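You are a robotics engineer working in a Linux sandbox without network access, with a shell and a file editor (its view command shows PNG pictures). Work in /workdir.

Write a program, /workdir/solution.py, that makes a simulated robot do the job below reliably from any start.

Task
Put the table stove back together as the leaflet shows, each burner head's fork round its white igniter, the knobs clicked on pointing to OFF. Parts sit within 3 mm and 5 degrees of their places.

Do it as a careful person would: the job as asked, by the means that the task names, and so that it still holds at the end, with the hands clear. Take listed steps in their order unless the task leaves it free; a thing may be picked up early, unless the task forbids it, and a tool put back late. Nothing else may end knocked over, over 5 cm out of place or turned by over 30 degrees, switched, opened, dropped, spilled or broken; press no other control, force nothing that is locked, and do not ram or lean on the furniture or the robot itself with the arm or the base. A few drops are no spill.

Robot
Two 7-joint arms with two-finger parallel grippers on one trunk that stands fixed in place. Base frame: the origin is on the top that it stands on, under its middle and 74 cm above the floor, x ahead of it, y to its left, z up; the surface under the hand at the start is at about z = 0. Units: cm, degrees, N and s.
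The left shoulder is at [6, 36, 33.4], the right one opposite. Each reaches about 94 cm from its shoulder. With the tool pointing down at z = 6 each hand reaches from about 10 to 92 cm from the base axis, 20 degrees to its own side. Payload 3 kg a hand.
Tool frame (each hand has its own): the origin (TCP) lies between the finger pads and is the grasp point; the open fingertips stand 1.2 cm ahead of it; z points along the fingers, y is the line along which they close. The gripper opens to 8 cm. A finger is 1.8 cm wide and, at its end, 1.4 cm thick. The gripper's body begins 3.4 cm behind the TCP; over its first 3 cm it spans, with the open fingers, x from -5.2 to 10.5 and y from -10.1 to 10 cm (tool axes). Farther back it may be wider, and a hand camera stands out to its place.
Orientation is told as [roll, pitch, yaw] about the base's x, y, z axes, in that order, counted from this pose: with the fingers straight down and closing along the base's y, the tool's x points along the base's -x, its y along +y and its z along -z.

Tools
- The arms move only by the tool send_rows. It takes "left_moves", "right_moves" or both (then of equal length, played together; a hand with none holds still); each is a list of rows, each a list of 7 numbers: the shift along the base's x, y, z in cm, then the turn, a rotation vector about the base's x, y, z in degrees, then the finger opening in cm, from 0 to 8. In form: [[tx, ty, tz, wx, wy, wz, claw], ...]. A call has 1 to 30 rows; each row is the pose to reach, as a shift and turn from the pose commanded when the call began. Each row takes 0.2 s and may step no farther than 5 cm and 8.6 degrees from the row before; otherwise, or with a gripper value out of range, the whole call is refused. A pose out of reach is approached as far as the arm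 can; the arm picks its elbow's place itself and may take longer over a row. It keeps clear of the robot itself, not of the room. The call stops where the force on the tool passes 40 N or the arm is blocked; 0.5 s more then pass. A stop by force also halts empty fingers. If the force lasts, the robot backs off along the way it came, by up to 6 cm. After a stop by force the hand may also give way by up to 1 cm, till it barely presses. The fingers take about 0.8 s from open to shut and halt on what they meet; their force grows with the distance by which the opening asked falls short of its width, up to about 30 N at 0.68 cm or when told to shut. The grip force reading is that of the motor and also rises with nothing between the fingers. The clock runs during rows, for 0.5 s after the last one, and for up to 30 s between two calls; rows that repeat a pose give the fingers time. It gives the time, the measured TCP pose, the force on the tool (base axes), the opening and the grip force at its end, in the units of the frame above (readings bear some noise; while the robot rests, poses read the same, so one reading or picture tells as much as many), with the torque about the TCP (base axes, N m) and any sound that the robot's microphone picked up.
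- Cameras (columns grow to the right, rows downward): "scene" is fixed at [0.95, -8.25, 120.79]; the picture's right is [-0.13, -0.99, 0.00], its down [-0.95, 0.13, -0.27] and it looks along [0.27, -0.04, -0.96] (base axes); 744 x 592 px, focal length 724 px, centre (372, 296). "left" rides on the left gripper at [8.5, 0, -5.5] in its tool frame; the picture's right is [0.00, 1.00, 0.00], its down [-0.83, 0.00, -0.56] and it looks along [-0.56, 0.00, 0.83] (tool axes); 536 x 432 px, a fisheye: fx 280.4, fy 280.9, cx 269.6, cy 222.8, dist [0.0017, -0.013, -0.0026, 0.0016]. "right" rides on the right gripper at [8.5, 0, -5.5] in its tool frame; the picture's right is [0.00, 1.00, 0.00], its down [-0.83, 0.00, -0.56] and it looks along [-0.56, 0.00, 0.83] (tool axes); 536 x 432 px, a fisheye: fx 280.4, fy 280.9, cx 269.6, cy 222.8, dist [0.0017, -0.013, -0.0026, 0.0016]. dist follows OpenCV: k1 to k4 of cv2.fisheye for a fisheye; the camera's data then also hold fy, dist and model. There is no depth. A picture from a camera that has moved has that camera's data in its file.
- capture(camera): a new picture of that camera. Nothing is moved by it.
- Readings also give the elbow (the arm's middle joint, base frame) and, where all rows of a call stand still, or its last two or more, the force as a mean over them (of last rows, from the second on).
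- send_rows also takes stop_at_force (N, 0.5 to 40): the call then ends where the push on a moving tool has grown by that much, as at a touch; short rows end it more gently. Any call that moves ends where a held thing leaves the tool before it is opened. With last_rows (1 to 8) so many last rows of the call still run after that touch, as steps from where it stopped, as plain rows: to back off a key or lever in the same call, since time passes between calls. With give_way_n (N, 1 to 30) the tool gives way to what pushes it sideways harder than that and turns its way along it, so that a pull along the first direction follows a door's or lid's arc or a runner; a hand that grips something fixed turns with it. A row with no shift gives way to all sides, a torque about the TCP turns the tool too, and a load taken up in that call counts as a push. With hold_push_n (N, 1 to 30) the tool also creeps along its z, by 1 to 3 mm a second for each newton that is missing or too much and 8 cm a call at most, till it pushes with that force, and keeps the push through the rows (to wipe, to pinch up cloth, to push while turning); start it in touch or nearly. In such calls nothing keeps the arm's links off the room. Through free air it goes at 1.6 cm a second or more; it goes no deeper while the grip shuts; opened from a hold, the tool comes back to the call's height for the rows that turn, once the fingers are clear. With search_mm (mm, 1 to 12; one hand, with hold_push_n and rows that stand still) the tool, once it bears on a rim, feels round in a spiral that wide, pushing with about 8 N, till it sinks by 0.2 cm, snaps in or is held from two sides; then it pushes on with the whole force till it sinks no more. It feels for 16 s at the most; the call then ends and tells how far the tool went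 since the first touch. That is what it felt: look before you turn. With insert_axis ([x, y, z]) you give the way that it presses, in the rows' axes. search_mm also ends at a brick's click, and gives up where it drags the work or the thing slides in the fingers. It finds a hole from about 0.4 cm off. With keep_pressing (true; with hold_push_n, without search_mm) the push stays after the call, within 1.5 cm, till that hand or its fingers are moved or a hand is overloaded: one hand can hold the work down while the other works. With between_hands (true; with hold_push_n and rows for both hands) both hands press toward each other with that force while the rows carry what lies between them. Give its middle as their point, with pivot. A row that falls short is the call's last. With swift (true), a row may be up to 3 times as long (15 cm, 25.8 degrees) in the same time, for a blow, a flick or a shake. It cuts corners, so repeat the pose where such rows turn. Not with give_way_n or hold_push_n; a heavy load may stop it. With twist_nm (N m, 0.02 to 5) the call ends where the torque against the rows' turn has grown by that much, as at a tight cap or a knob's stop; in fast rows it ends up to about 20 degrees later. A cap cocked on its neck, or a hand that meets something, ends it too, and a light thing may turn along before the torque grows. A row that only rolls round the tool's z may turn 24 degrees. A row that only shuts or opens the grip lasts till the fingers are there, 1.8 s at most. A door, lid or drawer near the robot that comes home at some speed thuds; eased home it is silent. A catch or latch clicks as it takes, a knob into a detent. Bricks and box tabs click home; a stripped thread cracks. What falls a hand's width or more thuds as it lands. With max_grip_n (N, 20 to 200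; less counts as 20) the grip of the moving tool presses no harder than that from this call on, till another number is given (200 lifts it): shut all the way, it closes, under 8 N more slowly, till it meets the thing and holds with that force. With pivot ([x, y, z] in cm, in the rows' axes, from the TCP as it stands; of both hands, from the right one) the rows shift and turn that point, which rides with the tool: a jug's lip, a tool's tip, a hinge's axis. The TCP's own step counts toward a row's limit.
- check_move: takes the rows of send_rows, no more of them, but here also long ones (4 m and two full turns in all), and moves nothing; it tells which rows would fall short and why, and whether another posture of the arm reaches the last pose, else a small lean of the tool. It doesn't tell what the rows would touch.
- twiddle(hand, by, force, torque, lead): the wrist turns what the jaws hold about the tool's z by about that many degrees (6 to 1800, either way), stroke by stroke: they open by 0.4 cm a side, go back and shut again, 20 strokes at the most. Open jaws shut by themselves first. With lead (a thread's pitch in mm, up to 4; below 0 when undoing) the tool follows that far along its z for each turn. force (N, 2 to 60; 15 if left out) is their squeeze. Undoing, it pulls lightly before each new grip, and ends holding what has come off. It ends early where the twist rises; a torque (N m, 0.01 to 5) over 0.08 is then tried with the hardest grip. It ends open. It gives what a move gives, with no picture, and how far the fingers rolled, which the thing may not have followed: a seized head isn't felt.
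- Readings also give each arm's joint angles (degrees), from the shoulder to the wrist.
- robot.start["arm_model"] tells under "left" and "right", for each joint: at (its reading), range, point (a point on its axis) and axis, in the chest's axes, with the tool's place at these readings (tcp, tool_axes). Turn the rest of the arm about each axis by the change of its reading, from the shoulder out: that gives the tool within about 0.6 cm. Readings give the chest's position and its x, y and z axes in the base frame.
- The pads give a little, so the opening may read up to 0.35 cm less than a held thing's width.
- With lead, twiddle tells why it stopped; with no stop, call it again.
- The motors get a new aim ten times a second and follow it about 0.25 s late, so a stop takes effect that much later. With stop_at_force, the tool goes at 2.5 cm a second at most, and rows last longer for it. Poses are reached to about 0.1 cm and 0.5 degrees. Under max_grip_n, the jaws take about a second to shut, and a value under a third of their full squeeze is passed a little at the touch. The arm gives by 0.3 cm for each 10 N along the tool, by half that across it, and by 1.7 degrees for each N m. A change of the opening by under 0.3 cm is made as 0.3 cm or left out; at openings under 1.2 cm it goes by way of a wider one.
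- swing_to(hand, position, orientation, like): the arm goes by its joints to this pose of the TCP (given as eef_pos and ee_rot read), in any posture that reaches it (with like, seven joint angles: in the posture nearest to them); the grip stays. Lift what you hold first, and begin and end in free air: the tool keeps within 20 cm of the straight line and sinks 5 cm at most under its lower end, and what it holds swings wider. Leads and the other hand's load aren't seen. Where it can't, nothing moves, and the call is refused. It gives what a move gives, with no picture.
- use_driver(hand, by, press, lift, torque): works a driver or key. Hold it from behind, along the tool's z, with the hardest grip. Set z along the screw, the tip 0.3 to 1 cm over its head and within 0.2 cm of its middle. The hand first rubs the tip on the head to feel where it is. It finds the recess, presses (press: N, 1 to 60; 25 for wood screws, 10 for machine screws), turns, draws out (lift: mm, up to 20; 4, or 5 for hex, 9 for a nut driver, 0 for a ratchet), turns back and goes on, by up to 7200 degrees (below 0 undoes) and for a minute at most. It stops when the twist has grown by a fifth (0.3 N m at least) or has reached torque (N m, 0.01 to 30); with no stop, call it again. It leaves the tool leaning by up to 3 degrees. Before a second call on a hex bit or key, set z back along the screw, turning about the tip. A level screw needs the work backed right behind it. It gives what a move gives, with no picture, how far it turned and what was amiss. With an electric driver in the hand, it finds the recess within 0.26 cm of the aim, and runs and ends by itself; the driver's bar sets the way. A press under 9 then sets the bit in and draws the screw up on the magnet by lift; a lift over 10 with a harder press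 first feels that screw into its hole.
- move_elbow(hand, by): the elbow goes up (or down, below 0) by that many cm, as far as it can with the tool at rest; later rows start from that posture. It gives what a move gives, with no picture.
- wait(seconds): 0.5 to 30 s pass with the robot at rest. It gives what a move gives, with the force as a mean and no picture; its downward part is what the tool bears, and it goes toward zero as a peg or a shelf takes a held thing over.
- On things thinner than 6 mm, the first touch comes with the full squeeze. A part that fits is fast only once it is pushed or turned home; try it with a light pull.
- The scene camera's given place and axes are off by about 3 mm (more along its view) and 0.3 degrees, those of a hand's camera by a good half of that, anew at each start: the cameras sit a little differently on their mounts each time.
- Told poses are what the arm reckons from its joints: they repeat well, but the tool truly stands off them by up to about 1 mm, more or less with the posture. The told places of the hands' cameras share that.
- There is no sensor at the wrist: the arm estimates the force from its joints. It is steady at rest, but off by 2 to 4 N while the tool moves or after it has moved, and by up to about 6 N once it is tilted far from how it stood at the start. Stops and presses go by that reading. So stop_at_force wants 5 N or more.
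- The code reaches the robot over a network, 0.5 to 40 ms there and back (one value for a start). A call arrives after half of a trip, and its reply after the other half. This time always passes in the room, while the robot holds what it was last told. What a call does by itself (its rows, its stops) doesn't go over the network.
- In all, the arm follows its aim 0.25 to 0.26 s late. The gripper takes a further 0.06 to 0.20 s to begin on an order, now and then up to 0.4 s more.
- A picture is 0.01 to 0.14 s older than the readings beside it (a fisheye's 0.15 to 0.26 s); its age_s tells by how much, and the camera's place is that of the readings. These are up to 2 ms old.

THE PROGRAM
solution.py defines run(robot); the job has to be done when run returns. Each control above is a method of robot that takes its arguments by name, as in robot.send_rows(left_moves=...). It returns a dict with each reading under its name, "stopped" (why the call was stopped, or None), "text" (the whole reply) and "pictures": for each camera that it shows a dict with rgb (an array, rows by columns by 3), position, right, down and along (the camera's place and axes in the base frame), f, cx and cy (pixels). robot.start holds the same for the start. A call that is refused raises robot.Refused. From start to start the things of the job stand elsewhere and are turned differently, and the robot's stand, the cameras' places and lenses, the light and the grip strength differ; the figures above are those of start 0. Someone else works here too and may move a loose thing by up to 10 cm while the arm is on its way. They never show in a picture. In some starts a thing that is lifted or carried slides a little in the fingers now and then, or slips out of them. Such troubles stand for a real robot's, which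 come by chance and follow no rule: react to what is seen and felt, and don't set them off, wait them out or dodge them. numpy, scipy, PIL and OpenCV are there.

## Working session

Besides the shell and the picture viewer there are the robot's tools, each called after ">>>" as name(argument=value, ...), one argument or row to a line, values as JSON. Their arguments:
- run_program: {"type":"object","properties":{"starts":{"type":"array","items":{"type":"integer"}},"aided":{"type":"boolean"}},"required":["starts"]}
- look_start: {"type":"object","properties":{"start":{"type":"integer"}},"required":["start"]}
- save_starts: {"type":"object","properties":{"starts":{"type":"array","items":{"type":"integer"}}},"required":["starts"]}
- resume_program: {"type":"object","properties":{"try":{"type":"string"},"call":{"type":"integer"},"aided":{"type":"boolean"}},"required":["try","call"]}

Start 0 reads:
t: 0.0
left_eef_pos: [55.76, -9.05, 35.42]
left_ee_rot: [0.0, -0.1, 0.0]
left_ft_force: [0.0, 0.0, 0.0]
left_torque: [0.0, 0.0, 0.0]
left_finger_gap: 7.99
left_grasp_force: 0.1
left_joint angles: [37.2, 21.4, 6.0, 86.2, -2.3, 72.4, 43.5]
left_elbow: [20.78, 23.69, 59.8]
right_eef_pos: [38.49, -40.93, 33.87]
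right_ee_rot: [0.0, 0.0, 0.0]
right_ft_force: [0.0, 0.0, 0.0]
right_torque: [0.0, 0.0, 0.0]
right_finger_gap: 7.99
right_grasp_force: 0.0
right_joint angles: [-7.5, -40.7, -1.0, 154.8, -0.7, 65.9, -7.9]
right_elbow: [-8.19, -34.31, 62.7]
chest position: [0.01, 0.02, 33.41]
chest axes: [[1.0, 0.0, 0.0], [0.0, 1.0, 0.0], [0.0, 0.0, 1.0]]
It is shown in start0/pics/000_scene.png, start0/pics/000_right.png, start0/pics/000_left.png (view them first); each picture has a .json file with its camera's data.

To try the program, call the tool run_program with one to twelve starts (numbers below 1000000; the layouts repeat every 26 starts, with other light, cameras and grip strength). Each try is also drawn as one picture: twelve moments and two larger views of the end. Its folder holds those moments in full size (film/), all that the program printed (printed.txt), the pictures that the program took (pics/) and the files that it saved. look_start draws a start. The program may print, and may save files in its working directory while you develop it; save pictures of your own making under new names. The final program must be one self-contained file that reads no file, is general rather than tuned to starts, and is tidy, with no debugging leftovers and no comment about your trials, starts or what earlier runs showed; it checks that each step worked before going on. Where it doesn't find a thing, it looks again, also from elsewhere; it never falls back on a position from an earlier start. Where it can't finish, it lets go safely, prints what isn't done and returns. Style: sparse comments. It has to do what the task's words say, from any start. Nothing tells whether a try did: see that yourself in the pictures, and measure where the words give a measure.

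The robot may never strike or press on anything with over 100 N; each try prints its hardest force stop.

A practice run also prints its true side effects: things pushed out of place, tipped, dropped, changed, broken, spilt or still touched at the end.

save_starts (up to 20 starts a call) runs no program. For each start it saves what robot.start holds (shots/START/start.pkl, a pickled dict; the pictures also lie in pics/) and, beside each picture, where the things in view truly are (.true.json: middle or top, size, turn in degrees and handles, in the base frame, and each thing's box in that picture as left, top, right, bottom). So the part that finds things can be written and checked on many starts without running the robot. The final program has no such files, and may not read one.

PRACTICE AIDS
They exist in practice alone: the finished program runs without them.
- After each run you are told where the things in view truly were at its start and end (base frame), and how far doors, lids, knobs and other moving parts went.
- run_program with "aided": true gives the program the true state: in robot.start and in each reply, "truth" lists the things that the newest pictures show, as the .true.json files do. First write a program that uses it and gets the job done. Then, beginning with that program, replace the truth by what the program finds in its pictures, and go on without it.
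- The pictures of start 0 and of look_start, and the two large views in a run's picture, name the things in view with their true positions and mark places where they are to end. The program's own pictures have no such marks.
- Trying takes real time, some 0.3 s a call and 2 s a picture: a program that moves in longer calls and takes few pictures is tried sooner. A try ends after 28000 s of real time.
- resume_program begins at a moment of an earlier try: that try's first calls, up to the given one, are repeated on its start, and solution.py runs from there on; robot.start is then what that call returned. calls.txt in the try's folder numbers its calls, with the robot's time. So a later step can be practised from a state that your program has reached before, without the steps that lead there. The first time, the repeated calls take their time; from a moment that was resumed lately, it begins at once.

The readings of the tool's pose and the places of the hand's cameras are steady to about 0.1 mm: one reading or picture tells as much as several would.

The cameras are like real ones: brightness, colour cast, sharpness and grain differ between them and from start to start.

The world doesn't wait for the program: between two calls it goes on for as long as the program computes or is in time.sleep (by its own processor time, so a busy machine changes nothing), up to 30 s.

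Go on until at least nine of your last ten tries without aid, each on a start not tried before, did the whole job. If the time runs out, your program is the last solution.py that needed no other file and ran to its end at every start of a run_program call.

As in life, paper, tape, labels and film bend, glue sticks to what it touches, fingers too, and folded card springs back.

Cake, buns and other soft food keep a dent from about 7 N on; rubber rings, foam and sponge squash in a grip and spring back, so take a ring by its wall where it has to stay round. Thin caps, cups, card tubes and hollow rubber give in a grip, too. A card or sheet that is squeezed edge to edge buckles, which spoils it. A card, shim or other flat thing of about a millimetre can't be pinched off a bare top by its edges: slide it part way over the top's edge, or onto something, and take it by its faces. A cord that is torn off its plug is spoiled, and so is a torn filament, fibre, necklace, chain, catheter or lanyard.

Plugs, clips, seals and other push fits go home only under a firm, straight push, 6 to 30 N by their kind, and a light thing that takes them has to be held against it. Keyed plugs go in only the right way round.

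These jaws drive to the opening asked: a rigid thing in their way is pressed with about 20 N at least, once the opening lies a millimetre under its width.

```bash
cd /workdir; ls -laR . | head -50; cat start0/pics/*.json; nproc; free -g; python3 -V
```

```text
.:
total 16
drwxr-xr-x  4 agent agent 4096 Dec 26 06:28 .
drwxr-xr-x 22 root  root  4096 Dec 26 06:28 ..
drwxr-xr-x  2 agent agent 4096 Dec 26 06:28 pics
drwxr-xr-x  3 agent agent 4096 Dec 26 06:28 start0

./pics:
total 8
drwxr-xr-x 2 agent agent 4096 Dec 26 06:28 .
drwxr-xr-x 4 agent agent 4096 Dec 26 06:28 ..

./start0:
total 12
drwxr-xr-x 3 agent agent 4096 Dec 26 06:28 .
drwxr-xr-x 4 agent agent 4096 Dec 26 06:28 ..
drwxr-xr-x 2 agent agent 4096 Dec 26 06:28 pics

./start0/pics:
total 1192
drwxr-xr-x 2 agent agent   4096 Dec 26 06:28 .
drwxr-xr-x 3 agent agent   4096 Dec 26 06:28 ..
-rw-r--r-- 1 agent agent    270 Jan  1  1970 000_left.json
-rw-r--r-- 1 agent agent 332908 Jan  1  1970 000_left.png
-rw-r--r-- 1 agent agent    267 Jan  1  1970 000_right.json
-rw-r--r-- 1 agent agent 276079 Jan  1  1970 000_right.png
-rw-r--r-- 1 agent agent    196 Jan  1  1970 000_scene.json
-rw-r--r-- 1 agent agent 583263 Jan  1  1970 000_scene.png
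{"position": [47.26, -8.91, 40.88], "right": [0.0008, 1.0, -0.0011], "down": [0.8267, -0.0001, 0.5626], "along": [0.5626, -0.0014, -0.8267], "f": 280.4, "cx": 269.6, "cy": 222.8, "fy": 280.9, "dist": [0.0017, -0.013, -0.0026, 0.0016], "model": "fisheye", "age_s": 0.192}{"position": [30.1, -41.04, 39.5], "right": [0.0003, 1.0, -0.0003], "down": [0.827, -0.0001, 0.5622], "along": [0.5622, -0.0003, -0.827], "f": 280.4, "cx": 269.6, "cy": 222.8, "fy": 280.9, "dist": [0.0017, -0.013, -0.0026, 0.0016], "model": "fisheye", "age_s": 0.221}{"position": [0.95, -8.25, 120.79], "right": [-0.1317, -0.9913, 0.0], "down": [-0.9547, 0.1268, -0.2692], "along": [0.2669, -0.0354, -0.9631], "f": 723.5, "cx": 372.0, "cy": 296.0, "age_s": 0.081}2
               total        used        free      shared  buff/cache   available
Mem:               3           0           3           0           0           3
Swap:              0           0           0
Python 3.13.15
```

View /workdir/start0/pics/000_scene.png

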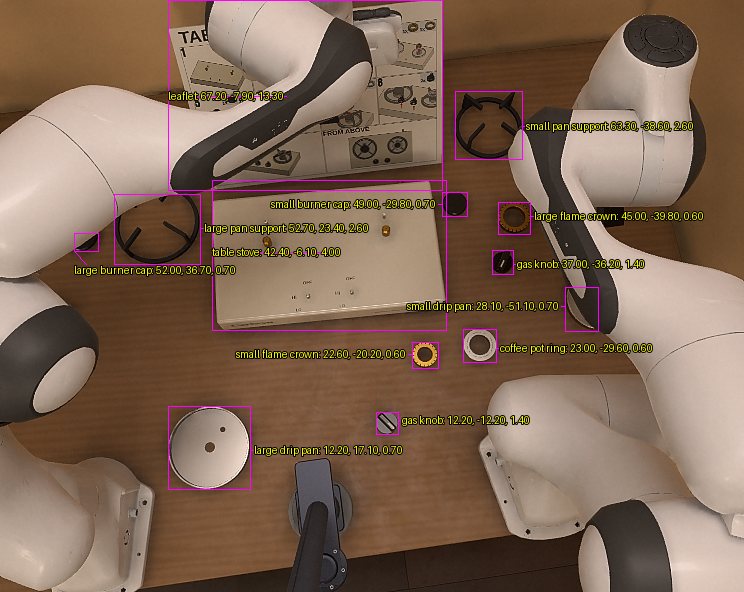

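View /workdir/start0/pics/000_right.png

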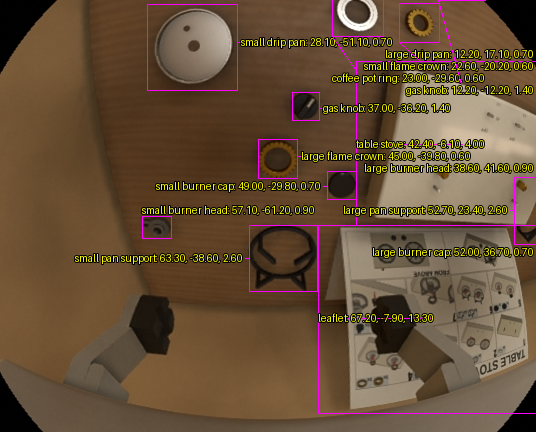

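View /workdir/start0/pics/000_left.png

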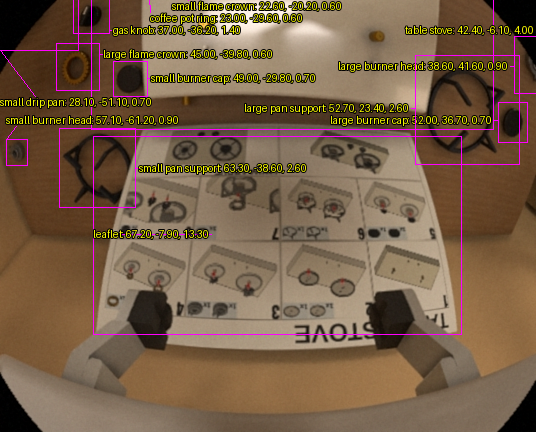

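>>> save_starts(
  starts=[0,1,2,3,4,5,6,7,8,9,10,11,12],
)

```text
shots/0: start.pkl, pics/000_scene.true.json, pics/000_right.true.json, pics/000_left.true.json
shots/1: start.pkl, pics/000_scene.true.json, pics/000_right.true.json, pics/000_left.true.json
shots/2: start.pkl, pics/000_scene.true.json, pics/000_right.true.json, pics/000_left.true.json
shots/3: start.pkl, pics/000_scene.true.json, pics/000_right.true.json, pics/000_left.true.json
shots/4: start.pkl, pics/000_scene.true.json, pics/000_right.true.json, pics/000_left.true.json
shots/5: start.pkl, pics/000_scene.true.json, pics/000_right.true.json, pics/000_left.true.json
shots/6: start.pkl, pics/000_scene.true.json, pics/000_right.true.json, pics/000_left.true.json
shots/7: start.pkl, pics/000_scene.true.json, pics/000_right.true.json, pics/000_left.true.json
shots/8: start.pkl, pics/000_scene.true.json, pics/000_right.true.json, pics/000_left.true.json
shots/9: start.pkl, pics/000_scene.true.json, pics/000_right.true.json, pics/000_left.true.json
shots/10: start.pkl, pics/000_scene.true.json, pics/000_right.true.json, pics/000_left.true.json
shots/11: start.pkl, pics/000_scene.true.json, pics/000_right.true.json, pics/000_left.true.json
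shots/12: start.pkl, pics/000_scene.true.json, pics/000_right.true.json, pics/000_left.true.json
```

```bash
cd /workdir; ls -R shots/0; cat shots/0/pics/000_scene.true.json; echo; python3 -c "
import pickle
s=pickle.load(open('shots/0/start.pkl','rb'))
for k,v in s.items():
    if k=='pictures':
        for c,p in v.items():
            print(c,{a:(b.shape if hasattr(b,'shape') else b) for a,b in p.items()})
    else: print(k,repr(v))
"; pip list 2>/dev/null; which gcc g++ cc
```

```text
shots/0:
pics
start.pkl

shots/0/pics:
000_left.json
000_left.png
000_left.true.json
000_right.json
000_right.png
000_right.true.json
000_scene.json
000_scene.png
000_scene.true.json
{"time_s": 0.0, "things": [{"name": "table stove", "centre": [42.4, -6.1, 4.0], "size": [38.0, 23.5, 8.0], "yaw": -92.0, "tilt": 0, "foot_top_z": [0.0, 8.0], "box": [212, 180, 446, 330]}, {"name": "large drip pan", "centre": [12.2, 17.1, 0.7], "size": [13.2, 13.2, 1.4], "yaw": -132.0, "tilt": 0, "foot_top_z": [0.0, 1.4], "box": [168, 406, 250, 489]}, {"name": "large burner head", "centre": [38.6, 41.6, 0.9], "size": [5.4, 6.7, 1.8], "yaw": -65.0, "tilt": 0, "foot_top_z": [0.0, 1.8]}, {"name": "large flame crown", "centre": [45.0, -39.8, 0.6], "size": [5.6, 5.6, 1.2], "yaw": -4.0, "tilt": 0, "foot_top_z": [0.0, 1.2], "box": [498, 202, 530, 234]}, {"name": "large burner cap", "centre": [52.0, 36.7, 0.7], "size": [5.8, 5.8, 1.4], "yaw": 11.0, "tilt": 0, "foot_top_z": [0.0, 1.4], "box": [74, 233, 98, 251]}, {"name": "large pan support", "centre": [52.7, 23.4, 2.6], "size": [15.0, 15.0, 5.2], "yaw": -174.0, "tilt": 0, "foot_top_z": [0.0, 5.2], "box": [114, 194, 200, 264]}, {"name": "small drip pan", "centre": [28.1, -51.1, 0.7], "size": [10.6, 10.6, 1.4], "yaw": 109.0, "tilt": 0, "foot_top_z": [0.0, 1.4], "box":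 [565, 287, 598, 331]}, {"name": "small burner head", "centre": [57.1, -61.2, 0.9], "size": [4.0, 5.3, 1.8], "yaw": 167.0, "tilt": 0, "foot_top_z": [0.0, 1.8]}, {"name": "small flame crown", "centre": [22.6, -20.2, 0.6], "size": [4.2, 4.2, 1.2], "yaw": 88.0, "tilt": 0, "foot_top_z": [0.0, 1.2], "box": [412, 342, 438, 368]}, {"name": "small burner cap", "centre": [49.0, -29.8, 0.7], "size": [4.4, 4.4, 1.4], "yaw": 84.0, "tilt": 0, "foot_top_z": [0.0, 1.4], "box": [442, 192, 467, 216]}, {"name": "small pan support", "centre": [63.3, -38.6, 2.6], "size": [12.4, 12.4, 5.2], "yaw": -4.0, "tilt": 0, "foot_top_z": [0.0, 5.2], "box": [455, 91, 522, 159]}, {"name": "coffee pot ring", "centre": [23.0, -29.6, 0.6], "size": [5.6, 5.6, 1.2], "yaw": -96.0, "tilt": 0, "foot_top_z": [0.0, 1.2], "box": [463, 329, 496, 362]}, {"name": "gas knob", "centre": [12.2, -12.2, 1.4], "size": [3.6, 3.6, 2.8], "yaw": 127.0, "tilt": 0, "foot_top_z": [0.0, 2.8], "box": [376, 412, 398, 434]}, {"name": "gas knob", "centre": [37.0, -36.2, 1.4], "size": [3.6, 3.6, 2.8], "yaw": 57.0, "tilt": 0, "foot_top_z": [0.0, 2.8], "box": [492, 250, 513, 274]}, {"name": "leaflet", "centre": [67.2, -7.9, 13.3], "size": [42.0, 19.3, 26.5], "yaw": -91.0, "tilt": 0, "foot_top_z": [0.0, 26.5], "box": [168, 0, 442, 190]}]}
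stopped None
text 't: 0.0\nleft_eef_pos: [55.76, -9.05, 35.42]\nleft_ee_rot: [0.0, -0.1, 0.0]\nleft_ft_force: [0.0, 0.0, 0.0]\nleft_torque: [0.0, 0.0, 0.0]\nleft_finger_gap: 7.99\nleft_grasp_force: 0.1\nleft_joint angles: [37.2, 21.4, 6.0, 86.2, -2.3, 72.4, 43.5]\nleft_elbow: [20.78, 23.69, 59.8]\nright_eef_pos: [38.49, -40.93, 33.87]\nright_ee_rot: [0.0, 0.0, 0.0]\nright_ft_force: [0.0, 0.0, 0.0]\nright_torque: [0.0, 0.0, 0.0]\nright_finger_gap: 7.99\nright_grasp_force: 0.0\nright_joint angles: [-7.5, -40.7, -1.0, 154.8, -0.7, 65.9, -7.9]\nright_elbow: [-8.19, -34.31, 62.7]\nchest position: [0.01, 0.02, 33.41]\nchest axes: [[1.0, 0.0, 0.0], [0.0, 1.0, 0.0], [0.0, 0.0, 1.0]]'
t 0.0
left_eef_pos [55.76, -9.05, 35.42]
left_ee_rot [0.0, -0.1, 0.0]
left_ft_force [0.0, 0.0, 0.0]
left_torque [0.0, 0.0, 0.0]
left_finger_gap 7.99
left_grasp_force 0.1
left_joint angles [37.2, 21.4, 6.0, 86.2, -2.3, 72.4, 43.5]
left_elbow [20.78, 23.69, 59.8]
right_eef_pos [38.49, -40.93, 33.87]
right_ee_rot [0.0, 0.0, 0.0]
right_ft_force [0.0, 0.0, 0.0]
right_torque [0.0, 0.0, 0.0]
right_finger_gap 7.99
right_grasp_force 0.0
right_joint angles [-7.5, -40.7, -1.0, 154.8, -0.7, 65.9, -7.9]
right_elbow [-8.19, -34.31, 62.7]
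chest position [0.01, 0.02, 33.41]
chest axes [[1.0, 0.0, 0.0], [0.0, 1.0, 0.0], [0.0, 0.0, 1.0]]
scene {'position': (3,), 'right': (3,), 'down': (3,), 'along': (3,), 'f': 723.5, 'cx': 372.0, 'cy': 296.0, 'age_s': 0.081, 'rgb': (592, 744, 3)}
right {'position': (3,), 'right': (3,), 'down': (3,), 'along': (3,), 'f': 280.4, 'cx': 269.6, 'cy': 222.8, 'fy': 280.9, 'dist': (4,), 'model': 'fisheye', 'age_s': 0.221, 'rgb': (432, 536, 3)}
left {'position': (3,), 'right': (3,), 'down': (3,), 'along': (3,), 'f': 280.4, 'cx': 269.6, 'cy': 222.8, 'fy': 280.9, 'dist': (4,), 'model': 'fisheye', 'age_s': 0.192, 'rgb': (432, 536, 3)}
arm_model {'left': {'at': [37.21, 21.44, 5.99, 86.19, -2.31, 72.43, 43.45], 'range': [[-164.0, 164.0], [-99.0, 99.0], [-164.0, 164.0], [6.0, 174.0], [-164.0, 164.0], [-33.0, 179.0], [-209.0, 119.0]], 'point': [[6.0, 36.0, 0.0], [6.0, 36.0, 0.0], [15.2, 29.01, 29.42], [20.76, 23.71, 26.42], [49.36, -2.96, 22.72], [49.36, -2.96, 22.72], [55.76, -9.02, 12.03]], 'axis': [[0.0, 0.0, -1.0], [0.6047, 0.7964, 0.0], [-0.2912, 0.2211, -0.9308], [0.6788, 0.7333, -0.0382], [-0.692, 0.6562, 0.3009], [0.6882, 0.7256, 0.0003], [-0.001, 0.0006, 1.0]], 'slides': [False, False, False, False, False, False, False], 'tcp': [55.77, -9.02, 2.03], 'tool_axes': [[-1.0, 0.0006, -0.001], [0.0006, 1.0, -0.0006], [0.001, -0.0006, -1.0]]}, 'right': {'at': [-7.47, -40.69, -1.03, 154.8, -0.73, 65.87, -7.95], 'range': [[-164.0, 164.0], [-99.0, 99.0], [-164.0, 164.0], [6.0, 174.0], [-164.0, 164.0], [-33.0, 179.0], [-209.0, 119.0]], 'point': [[6.0, -36.0, 0.0], [6.0, -36.0, 0.0], [-14.43, -33.32, 23.97], [-8.24, -34.28, 29.34], [29.79, -39.7, 21.18], [29.79, -39.7, 21.18], [38.51, -40.92, 10.49]], 'axis': [[0.0, 0.0, 1.0], [0.1301, 0.9915, 0.0], [-0.6464, 0.0848, 0.7583], [0.1436, 0.9896, 0.0118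], [0.904, -0.1263, -0.4085], [0.1385, 0.9904, 0.0002], [0.0003, 0.0001, -1.0]], 'slides': [False, False, False, False, False, False, False], 'tcp': [38.51, -40.92, 0.49], 'tool_axes': [[-1.0, 0.0003, -0.0003], [0.0003, 1.0, 0.0001], [0.0003, 0.0001, -1.0]]}}which: no gcc in (/usr/local/sbin:/usr/local/bin:/usr/sbin:/usr/bin:/sbin:/bin)
which: no g++ in (/usr/local/sbin:/usr/local/bin:/usr/sbin:/usr/bin:/sbin:/bin)
which: no cc in (/usr/local/sbin:/usr/local/bin:/usr/sbin:/usr/bin:/sbin:/bin)
```

>>> save_starts(
  starts=[13,14,15,16,17,18,19,20,21,22,23,24,25],
)

```text
shots/13: start.pkl, pics/000_scene.true.json, pics/000_right.true.json, pics/000_left.true.json
shots/14: start.pkl, pics/000_scene.true.json, pics/000_right.true.json, pics/000_left.true.json
shots/15: start.pkl, pics/000_scene.true.json, pics/000_right.true.json, pics/000_left.true.json
shots/16: start.pkl, pics/000_scene.true.json, pics/000_right.true.json, pics/000_left.true.json
shots/17: start.pkl, pics/000_scene.true.json, pics/000_right.true.json, pics/000_left.true.json
shots/18: start.pkl, pics/000_scene.true.json, pics/000_right.true.json, pics/000_left.true.json
shots/19: start.pkl, pics/000_scene.true.json, pics/000_right.true.json, pics/000_left.true.json
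shots/20: start.pkl, pics/000_scene.true.json, pics/000_right.true.json, pics/000_left.true.json
shots/21: start.pkl, pics/000_scene.true.json, pics/000_right.true.json, pics/000_left.true.json
shots/22: start.pkl, pics/000_scene.true.json, pics/000_right.true.json, pics/000_left.true.json
shots/23: start.pkl, pics/000_scene.true.json, pics/000_right.true.json, pics/000_left.true.json
shots/24: start.pkl, pics/000_scene.true.json, pics/000_right.true.json, pics/000_left.true.json
shots/25: start.pkl, pics/000_scene.true.json, pics/000_right.true.json, pics/000_left.true.json
```

```bash
cd /workdir; python3 -c "
import numpy, scipy, cv2, PIL
print(numpy.__version__, scipy.__version__, cv2.__version__, PIL.__version__)
import importlib
for m in ['torch','sklearn','numba','matplotlib','skimage','jax','mujoco']:
    try: importlib.import_module(m); print(m,'ok')
    except Exception as e: print(m,'no')
"
python3 -c "
import json,pickle
for s in range(26):
    t=json.load(open(f'shots/{s}/pics/000_scene.true.json'))['things']
    st=pickle.load(open(f'shots/{s}/start.pkl','rb'))
    print(s, st['left_eef_pos'],st['left_ee_rot'],st['right_eef_pos'],st['right_ee_rot'], st['chest position'], st['pictures']['scene']['position'])
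    if s<4:
      for x in t: print('   ',x['name'],x['centre'],x['size'],x['yaw'],x['tilt'],[k for k in x if k not in ('name','centre','size','yaw','tilt','foot_top_z','box')])
"
python3 -c "
from PIL import Image
for k in range(3):
    W=Image.new('RGB',(744*3,592*3))
    for i in range(9):
        s=k*9+i
        if s<26: W.paste(Image.open(f'shots/{s}/pics/000_scene.png'),(744*(i%3),592*(i//3)))
    W.save(f'/tmp/m{k}.png')
"
```

```text
2.3.5 1.16.1 4.12.0 12.3.0
torch no
sklearn no
numba no
matplotlib no
skimage no
jax no
mujoco ok
0 [55.76, -9.05, 35.42] [0.0, -0.1, 0.0] [38.49, -40.93, 33.87] [0.0, 0.0, 0.0] [0.01, 0.02, 33.41] [  0.95  -8.25 120.79]
    table stove [42.4, -6.1, 4.0] [38.0, 23.5, 8.0] -92.0 0 []
    large drip pan [12.2, 17.1, 0.7] [13.2, 13.2, 1.4] -132.0 0 []
    large burner head [38.6, 41.6, 0.9] [5.4, 6.7, 1.8] -65.0 0 []
    large flame crown [45.0, -39.8, 0.6] [5.6, 5.6, 1.2] -4.0 0 []
    large burner cap [52.0, 36.7, 0.7] [5.8, 5.8, 1.4] 11.0 0 []
    large pan support [52.7, 23.4, 2.6] [15.0, 15.0, 5.2] -174.0 0 []
    small drip pan [28.1, -51.1, 0.7] [10.6, 10.6, 1.4] 109.0 0 []
    small burner head [57.1, -61.2, 0.9] [4.0, 5.3, 1.8] 167.0 0 []
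    small flame crown [22.6, -20.2, 0.6] [4.2, 4.2, 1.2] 88.0 0 []
    small burner cap [49.0, -29.8, 0.7] [4.4, 4.4, 1.4] 84.0 0 []
    small pan support [63.3, -38.6, 2.6] [12.4, 12.4, 5.2] -4.0 0 []
    coffee pot ring [23.0, -29.6, 0.6] [5.6, 5.6, 1.2] -96.0 0 []
    gas knob [12.2, -12.2, 1.4] [3.6, 3.6, 2.8] 127.0 0 []
    gas knob [37.0, -36.2, 1.4] [3.6, 3.6, 2.8] 57.0 0 []
    leaflet [67.2, -7.9, 13.3] [42.0, 19.3, 26.5] -91.0 0 []
1 [55.86, 4.11, 33.51] [0.0, -0.1, 0.0] [39.26, -35.63, 34.33] [-0.2, 0.1, 0.1] [0.0, -0.0, 33.41] [-9.84  0.5  89.19]
    table stove [41.8, 2.0, 4.0] [38.0, 23.5, 8.0] -90.0 0 []
    large drip pan [28.9, 33.3, 0.7] [13.2, 13.2, 1.4] 108.0 0 []
    large burner head [28.2, 52.2, 0.9] [5.4, 6.7, 1.8] 56.0 0 []
    large flame crown [24.4, -2.2, 0.6] [5.6, 5.6, 1.2] -178.0 0 []
    large burner cap [47.0, 53.1, 0.7] [5.8, 5.8, 1.4] -171.0 0 []
    large pan support [50.3, 34.7, 2.6] [15.0, 15.0, 5.2] -104.0 0 []
    small drip pan [29.9, -27.9, 0.7] [10.6, 10.6, 1.4] -122.0 0 []
    small burner head [36.5, -51.2, 0.9] [4.0, 5.3, 1.8] 96.0 0 []
    small flame crown [14.1, 9.2, 0.6] [4.2, 4.2, 1.2] 151.0 0 []
    small burner cap [39.0, -43.0, 0.7] [4.4, 4.4, 1.4] -84.0 0 []
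    small pan support [54.4, -35.9, 2.6] [12.4, 12.4, 5.2] 112.0 0 []
    coffee pot ring [12.4, -7.0, 0.6] [5.6, 5.6, 1.2] 160.0 0 []
    gas knob [22.4, 14.9, 1.4] [3.6, 3.6, 2.8] -124.0 0 []
    gas knob [17.7, -16.6, 1.4] [3.6, 3.6, 2.8] -20.0 0 []
    leaflet [65.8, -0.7, 13.3] [42.0, 19.3, 26.5] -88.0 0 []
2 [60.98, 7.26, 31.91] [0.0, 0.0, 0.1] [48.44, -45.83, 36.41] [0.0, 0.0, 0.2] [-0.02, -0.0, 33.42] [  2.58   1.19 125.51]
    table stove [41.8, 2.0, 4.0] [38.0, 23.5, 8.0] -90.0 0 []
    large drip pan [21.6, 34.4, 0.7] [13.2, 13.2, 1.4] -126.0 0 []
    large burner head [37.1, 54.4, 0.9] [5.4, 6.7, 1.8] 49.0 0 []
    large flame crown [14.6, -16.7, 0.6] [5.6, 5.6, 1.2] -91.0 0 []
    large burner cap [52.7, 48.4, 0.7] [5.8, 5.8, 1.4] 17.0 0 []
    large pan support [41.3, 32.9, 2.6] [15.0, 15.0, 5.2] -89.0 0 []
    small drip pan [31.9, -33.4, 0.7] [10.6, 10.6, 1.4] -13.0 0 []
    small burner head [43.6, -21.6, 0.9] [4.0, 5.3, 1.8] 78.0 0 []
    small flame crown [16.2, 12.8, 0.6] [4.2, 4.2, 1.2] 117.0 0 []
    small burner cap [57.9, -43.0, 0.7] [4.4, 4.4, 1.4] 137.0 0 []
    small pan support [61.0, -30.0, 2.6] [12.4, 12.4, 5.2] 2.0 0 []
    coffee pot ring [24.4, -7.4, 0.6] [5.6, 5.6, 1.2] 87.0 0 []
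    gas knob [23.0, 10.3, 1.4] [3.6, 3.6, 2.8] 58.0 0 []
    gas knob [29.7, -22.6, 1.4] [3.6, 3.6, 2.8] -57.0 0 []
    leaflet [66.1, 6.0, 13.3] [42.0, 19.3, 26.5] -88.0 0 []
3 [55.19, -9.38, 29.01] [0.0, 0.0, 0.0] [41.05, -54.58, 37.41] [0.0, 0.0, 0.0] [0.02, -0.02, 33.4] [  5.29 -21.9  114.61]
    table stove [41.8, -8.0, 4.0] [38.0, 23.5, 8.0] -90.0 0 []
    large drip pan [12.6, 10.8, 0.7] [13.2, 13.2, 1.4] 171.0 0 []
    large burner head [27.1, 32.3, 0.9] [5.4, 6.7, 1.8] -178.0 0 []
    large flame crown [16.9, -26.1, 0.6] [5.6, 5.6, 1.2] 66.0 0 []
    large burner cap [26.9, 17.9, 0.7] [5.8, 5.8, 1.4] 110.0 0 []
    large pan support [48.5, 22.0, 2.6] [15.0, 15.0, 5.2] -92.0 0 []
    small drip pan [30.7, -39.8, 0.7] [10.6, 10.6, 1.4] 11.0 0 []
    small burner head [16.6, -43.4, 0.9] [4.0, 5.3, 1.8] 19.0 0 []
    small flame crown [14.2, -9.9, 0.6] [4.2, 4.2, 1.2] 18.0 0 []
    small burner cap [37.6, -58.5, 0.7] [4.4, 4.4, 1.4] -72.0 0 []
    small pan support [57.7, -37.7, 2.6] [12.4, 12.4, 5.2] 87.0 0 []
    coffee pot ring [24.1, -12.9, 0.6] [5.6, 5.6, 1.2] -87.0 0 []
    gas knob [25.0, -26.4, 1.4] [3.6, 3.6, 2.8] -161.0 0 []
    gas knob [41.9, -33.6, 1.4] [3.6, 3.6, 2.8] -11.0 0 []
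    leaflet [67.4, -8.0, 13.3] [42.0, 19.3, 26.5] -90.0 0 []
4 [48.31, -4.51, 37.12] [0.0, 0.0, 0.1] [31.5, -46.35, 37.42] [0.1, -0.1, -0.1] [-0.01, -0.0, 33.41] [-9.75  0.1  89.26]
5 [61.9, 2.35, 28.92] [0.0, 0.0, 0.0] [51.06, -42.62, 27.81] [0.0, 0.0, 0.0] [0.01, -0.01, 33.39] [  4.62 -14.74 119.86]
6 [48.17, 5.7, 36.72] [-0.1, 0.1, 0.1] [41.56, -40.17, 34.0] [0.0, 0.0, 0.0] [0.0, -0.01, 33.41] [ -5.81  -5.79 117.71]
7 [60.76, 7.62, 31.99] [0.0, 0.0, 0.0] [42.64, -39.2, 32.46] [0.0, -0.1, 0.0] [0.01, 0.0, 33.4] [ -8.31  -1.17 114.49]
8 [54.89, -11.05, 33.25] [0.0, 0.0, 0.0] [34.29, -45.44, 35.59] [0.0, -0.1, 0.1] [-0.02, 0.02, 33.4] [ -8.64  -3.51 116.19]
9 [65.05, 14.21, 32.09] [0.0, 0.0, 0.0] [46.7, -30.87, 31.04] [0.0, -0.1, 0.0] [-0.0, -0.02, 33.4] [  1.18   7.21 119.41]
10 [56.96, -2.51, 33.36] [0.0, 0.0, 0.0] [39.95, -48.39, 33.1] [0.0, 0.0, 0.1] [0.0, -0.01, 33.39] [ 10.75 -17.26 118.28]
11 [48.52, -0.56, 33.82] [0.0, 0.0, 0.0] [45.78, -49.14, 30.35] [0.1, 0.0, 0.0] [0.01, 0.0, 33.39] [-9.85  0.64 89.2 ]
12 [57.87, -2.77, 37.21] [0.0, 0.0, 0.0] [38.6, -53.15, 34.27] [0.0, 0.0, 0.0] [-0.02, 0.01, 33.4] [-9.86 -0.59 89.19]
13 [55.62, -6.55, 30.17] [0.0, 0.0, 0.0] [40.36, -53.76, 37.41] [0.0, 0.0, 0.0] [0.03, 0.01, 33.39] [  1.13 -15.54 123.74]
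14 [55.57, -6.77, 34.56] [-0.1, 0.0, 0.1] [34.36, -51.94, 27.34] [0.0, -0.1, 0.0] [0.0, -0.01, 33.39] [ -2.66  -9.66 119.39]
15 [54.38, 1.48, 29.95] [0.0, 0.0, 0.0] [46.5, -45.07, 31.04] [0.0, 0.0, 0.0] [-0.0, -0.01, 33.4] [ -5.81  20.61 153.53]
16 [53.59, -3.31, 37.31] [0.0, 0.0, 0.0] [31.28, -37.06, 35.76] [0.0, 0.1, 0.1] [0.01, -0.0, 33.4] [-9.79  0.31 89.22]
17 [56.7, 2.81, 31.78] [0.0, 0.0, 0.0] [45.93, -39.53, 37.31] [0.0, 0.0, -0.1] [0.01, -0.0, 33.4] [ -0.97 -24.32 122.24]
18 [55.85, 4.15, 32.7] [0.0, 0.0, 0.0] [40.08, -33.96, 37.22] [0.0, 0.0, 0.1] [0.01, -0.0, 33.41] [-10.34 -12.15 115.75]
19 [55.65, -6.26, 30.15] [0.0, 0.0, 0.0] [44.57, -50.51, 35.01] [0.0, 0.0, 0.0] [0.0, 0.01, 33.39] [11.17 80.37 69.65]
20 [61.67, 9.69, 29.1] [0.1, 0.0, 0.0] [44.88, -26.31, 32.73] [0.0, 0.0, 0.0] [-0.01, -0.01, 33.41] [-9.51  1.05 89.56]
21 [59.83, -9.94, 29.74] [0.1, 0.1, 0.1] [35.62, -38.76, 33.77] [0.0, 0.0, 0.0] [0.0, 0.0, 33.41] [  7.86 -20.68 122.47]
22 [56.16, 3.24, 27.75] [0.0, 0.0, 0.0] [56.06, -38.72, 28.95] [0.0, 0.0, 0.0] [0.02, 0.02, 33.41] [-9.85  1.09 89.26]
23 [55.61, -2.24, 33.3] [-0.1, 0.0, 0.1] [42.71, -43.83, 26.73] [-0.1, -0.1, 0.3] [0.0, -0.02, 33.41] [ -4.55 -18.13 115.73]
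24 [55.57, -7.23, 33.42] [0.0, -0.1, 0.1] [33.36, -44.44, 30.63] [0.0, -0.1, -0.2] [-0.03, -0.0, 33.42] [-10.04  -1.76  89.23]
25 [64.86, 17.12, 35.73] [0.0, -0.1, 0.0] [43.16, -28.63, 33.43] [0.1, -0.1, 0.0] [-0.01, -0.02, 33.39] [  2.96   2.44 126.91]
```

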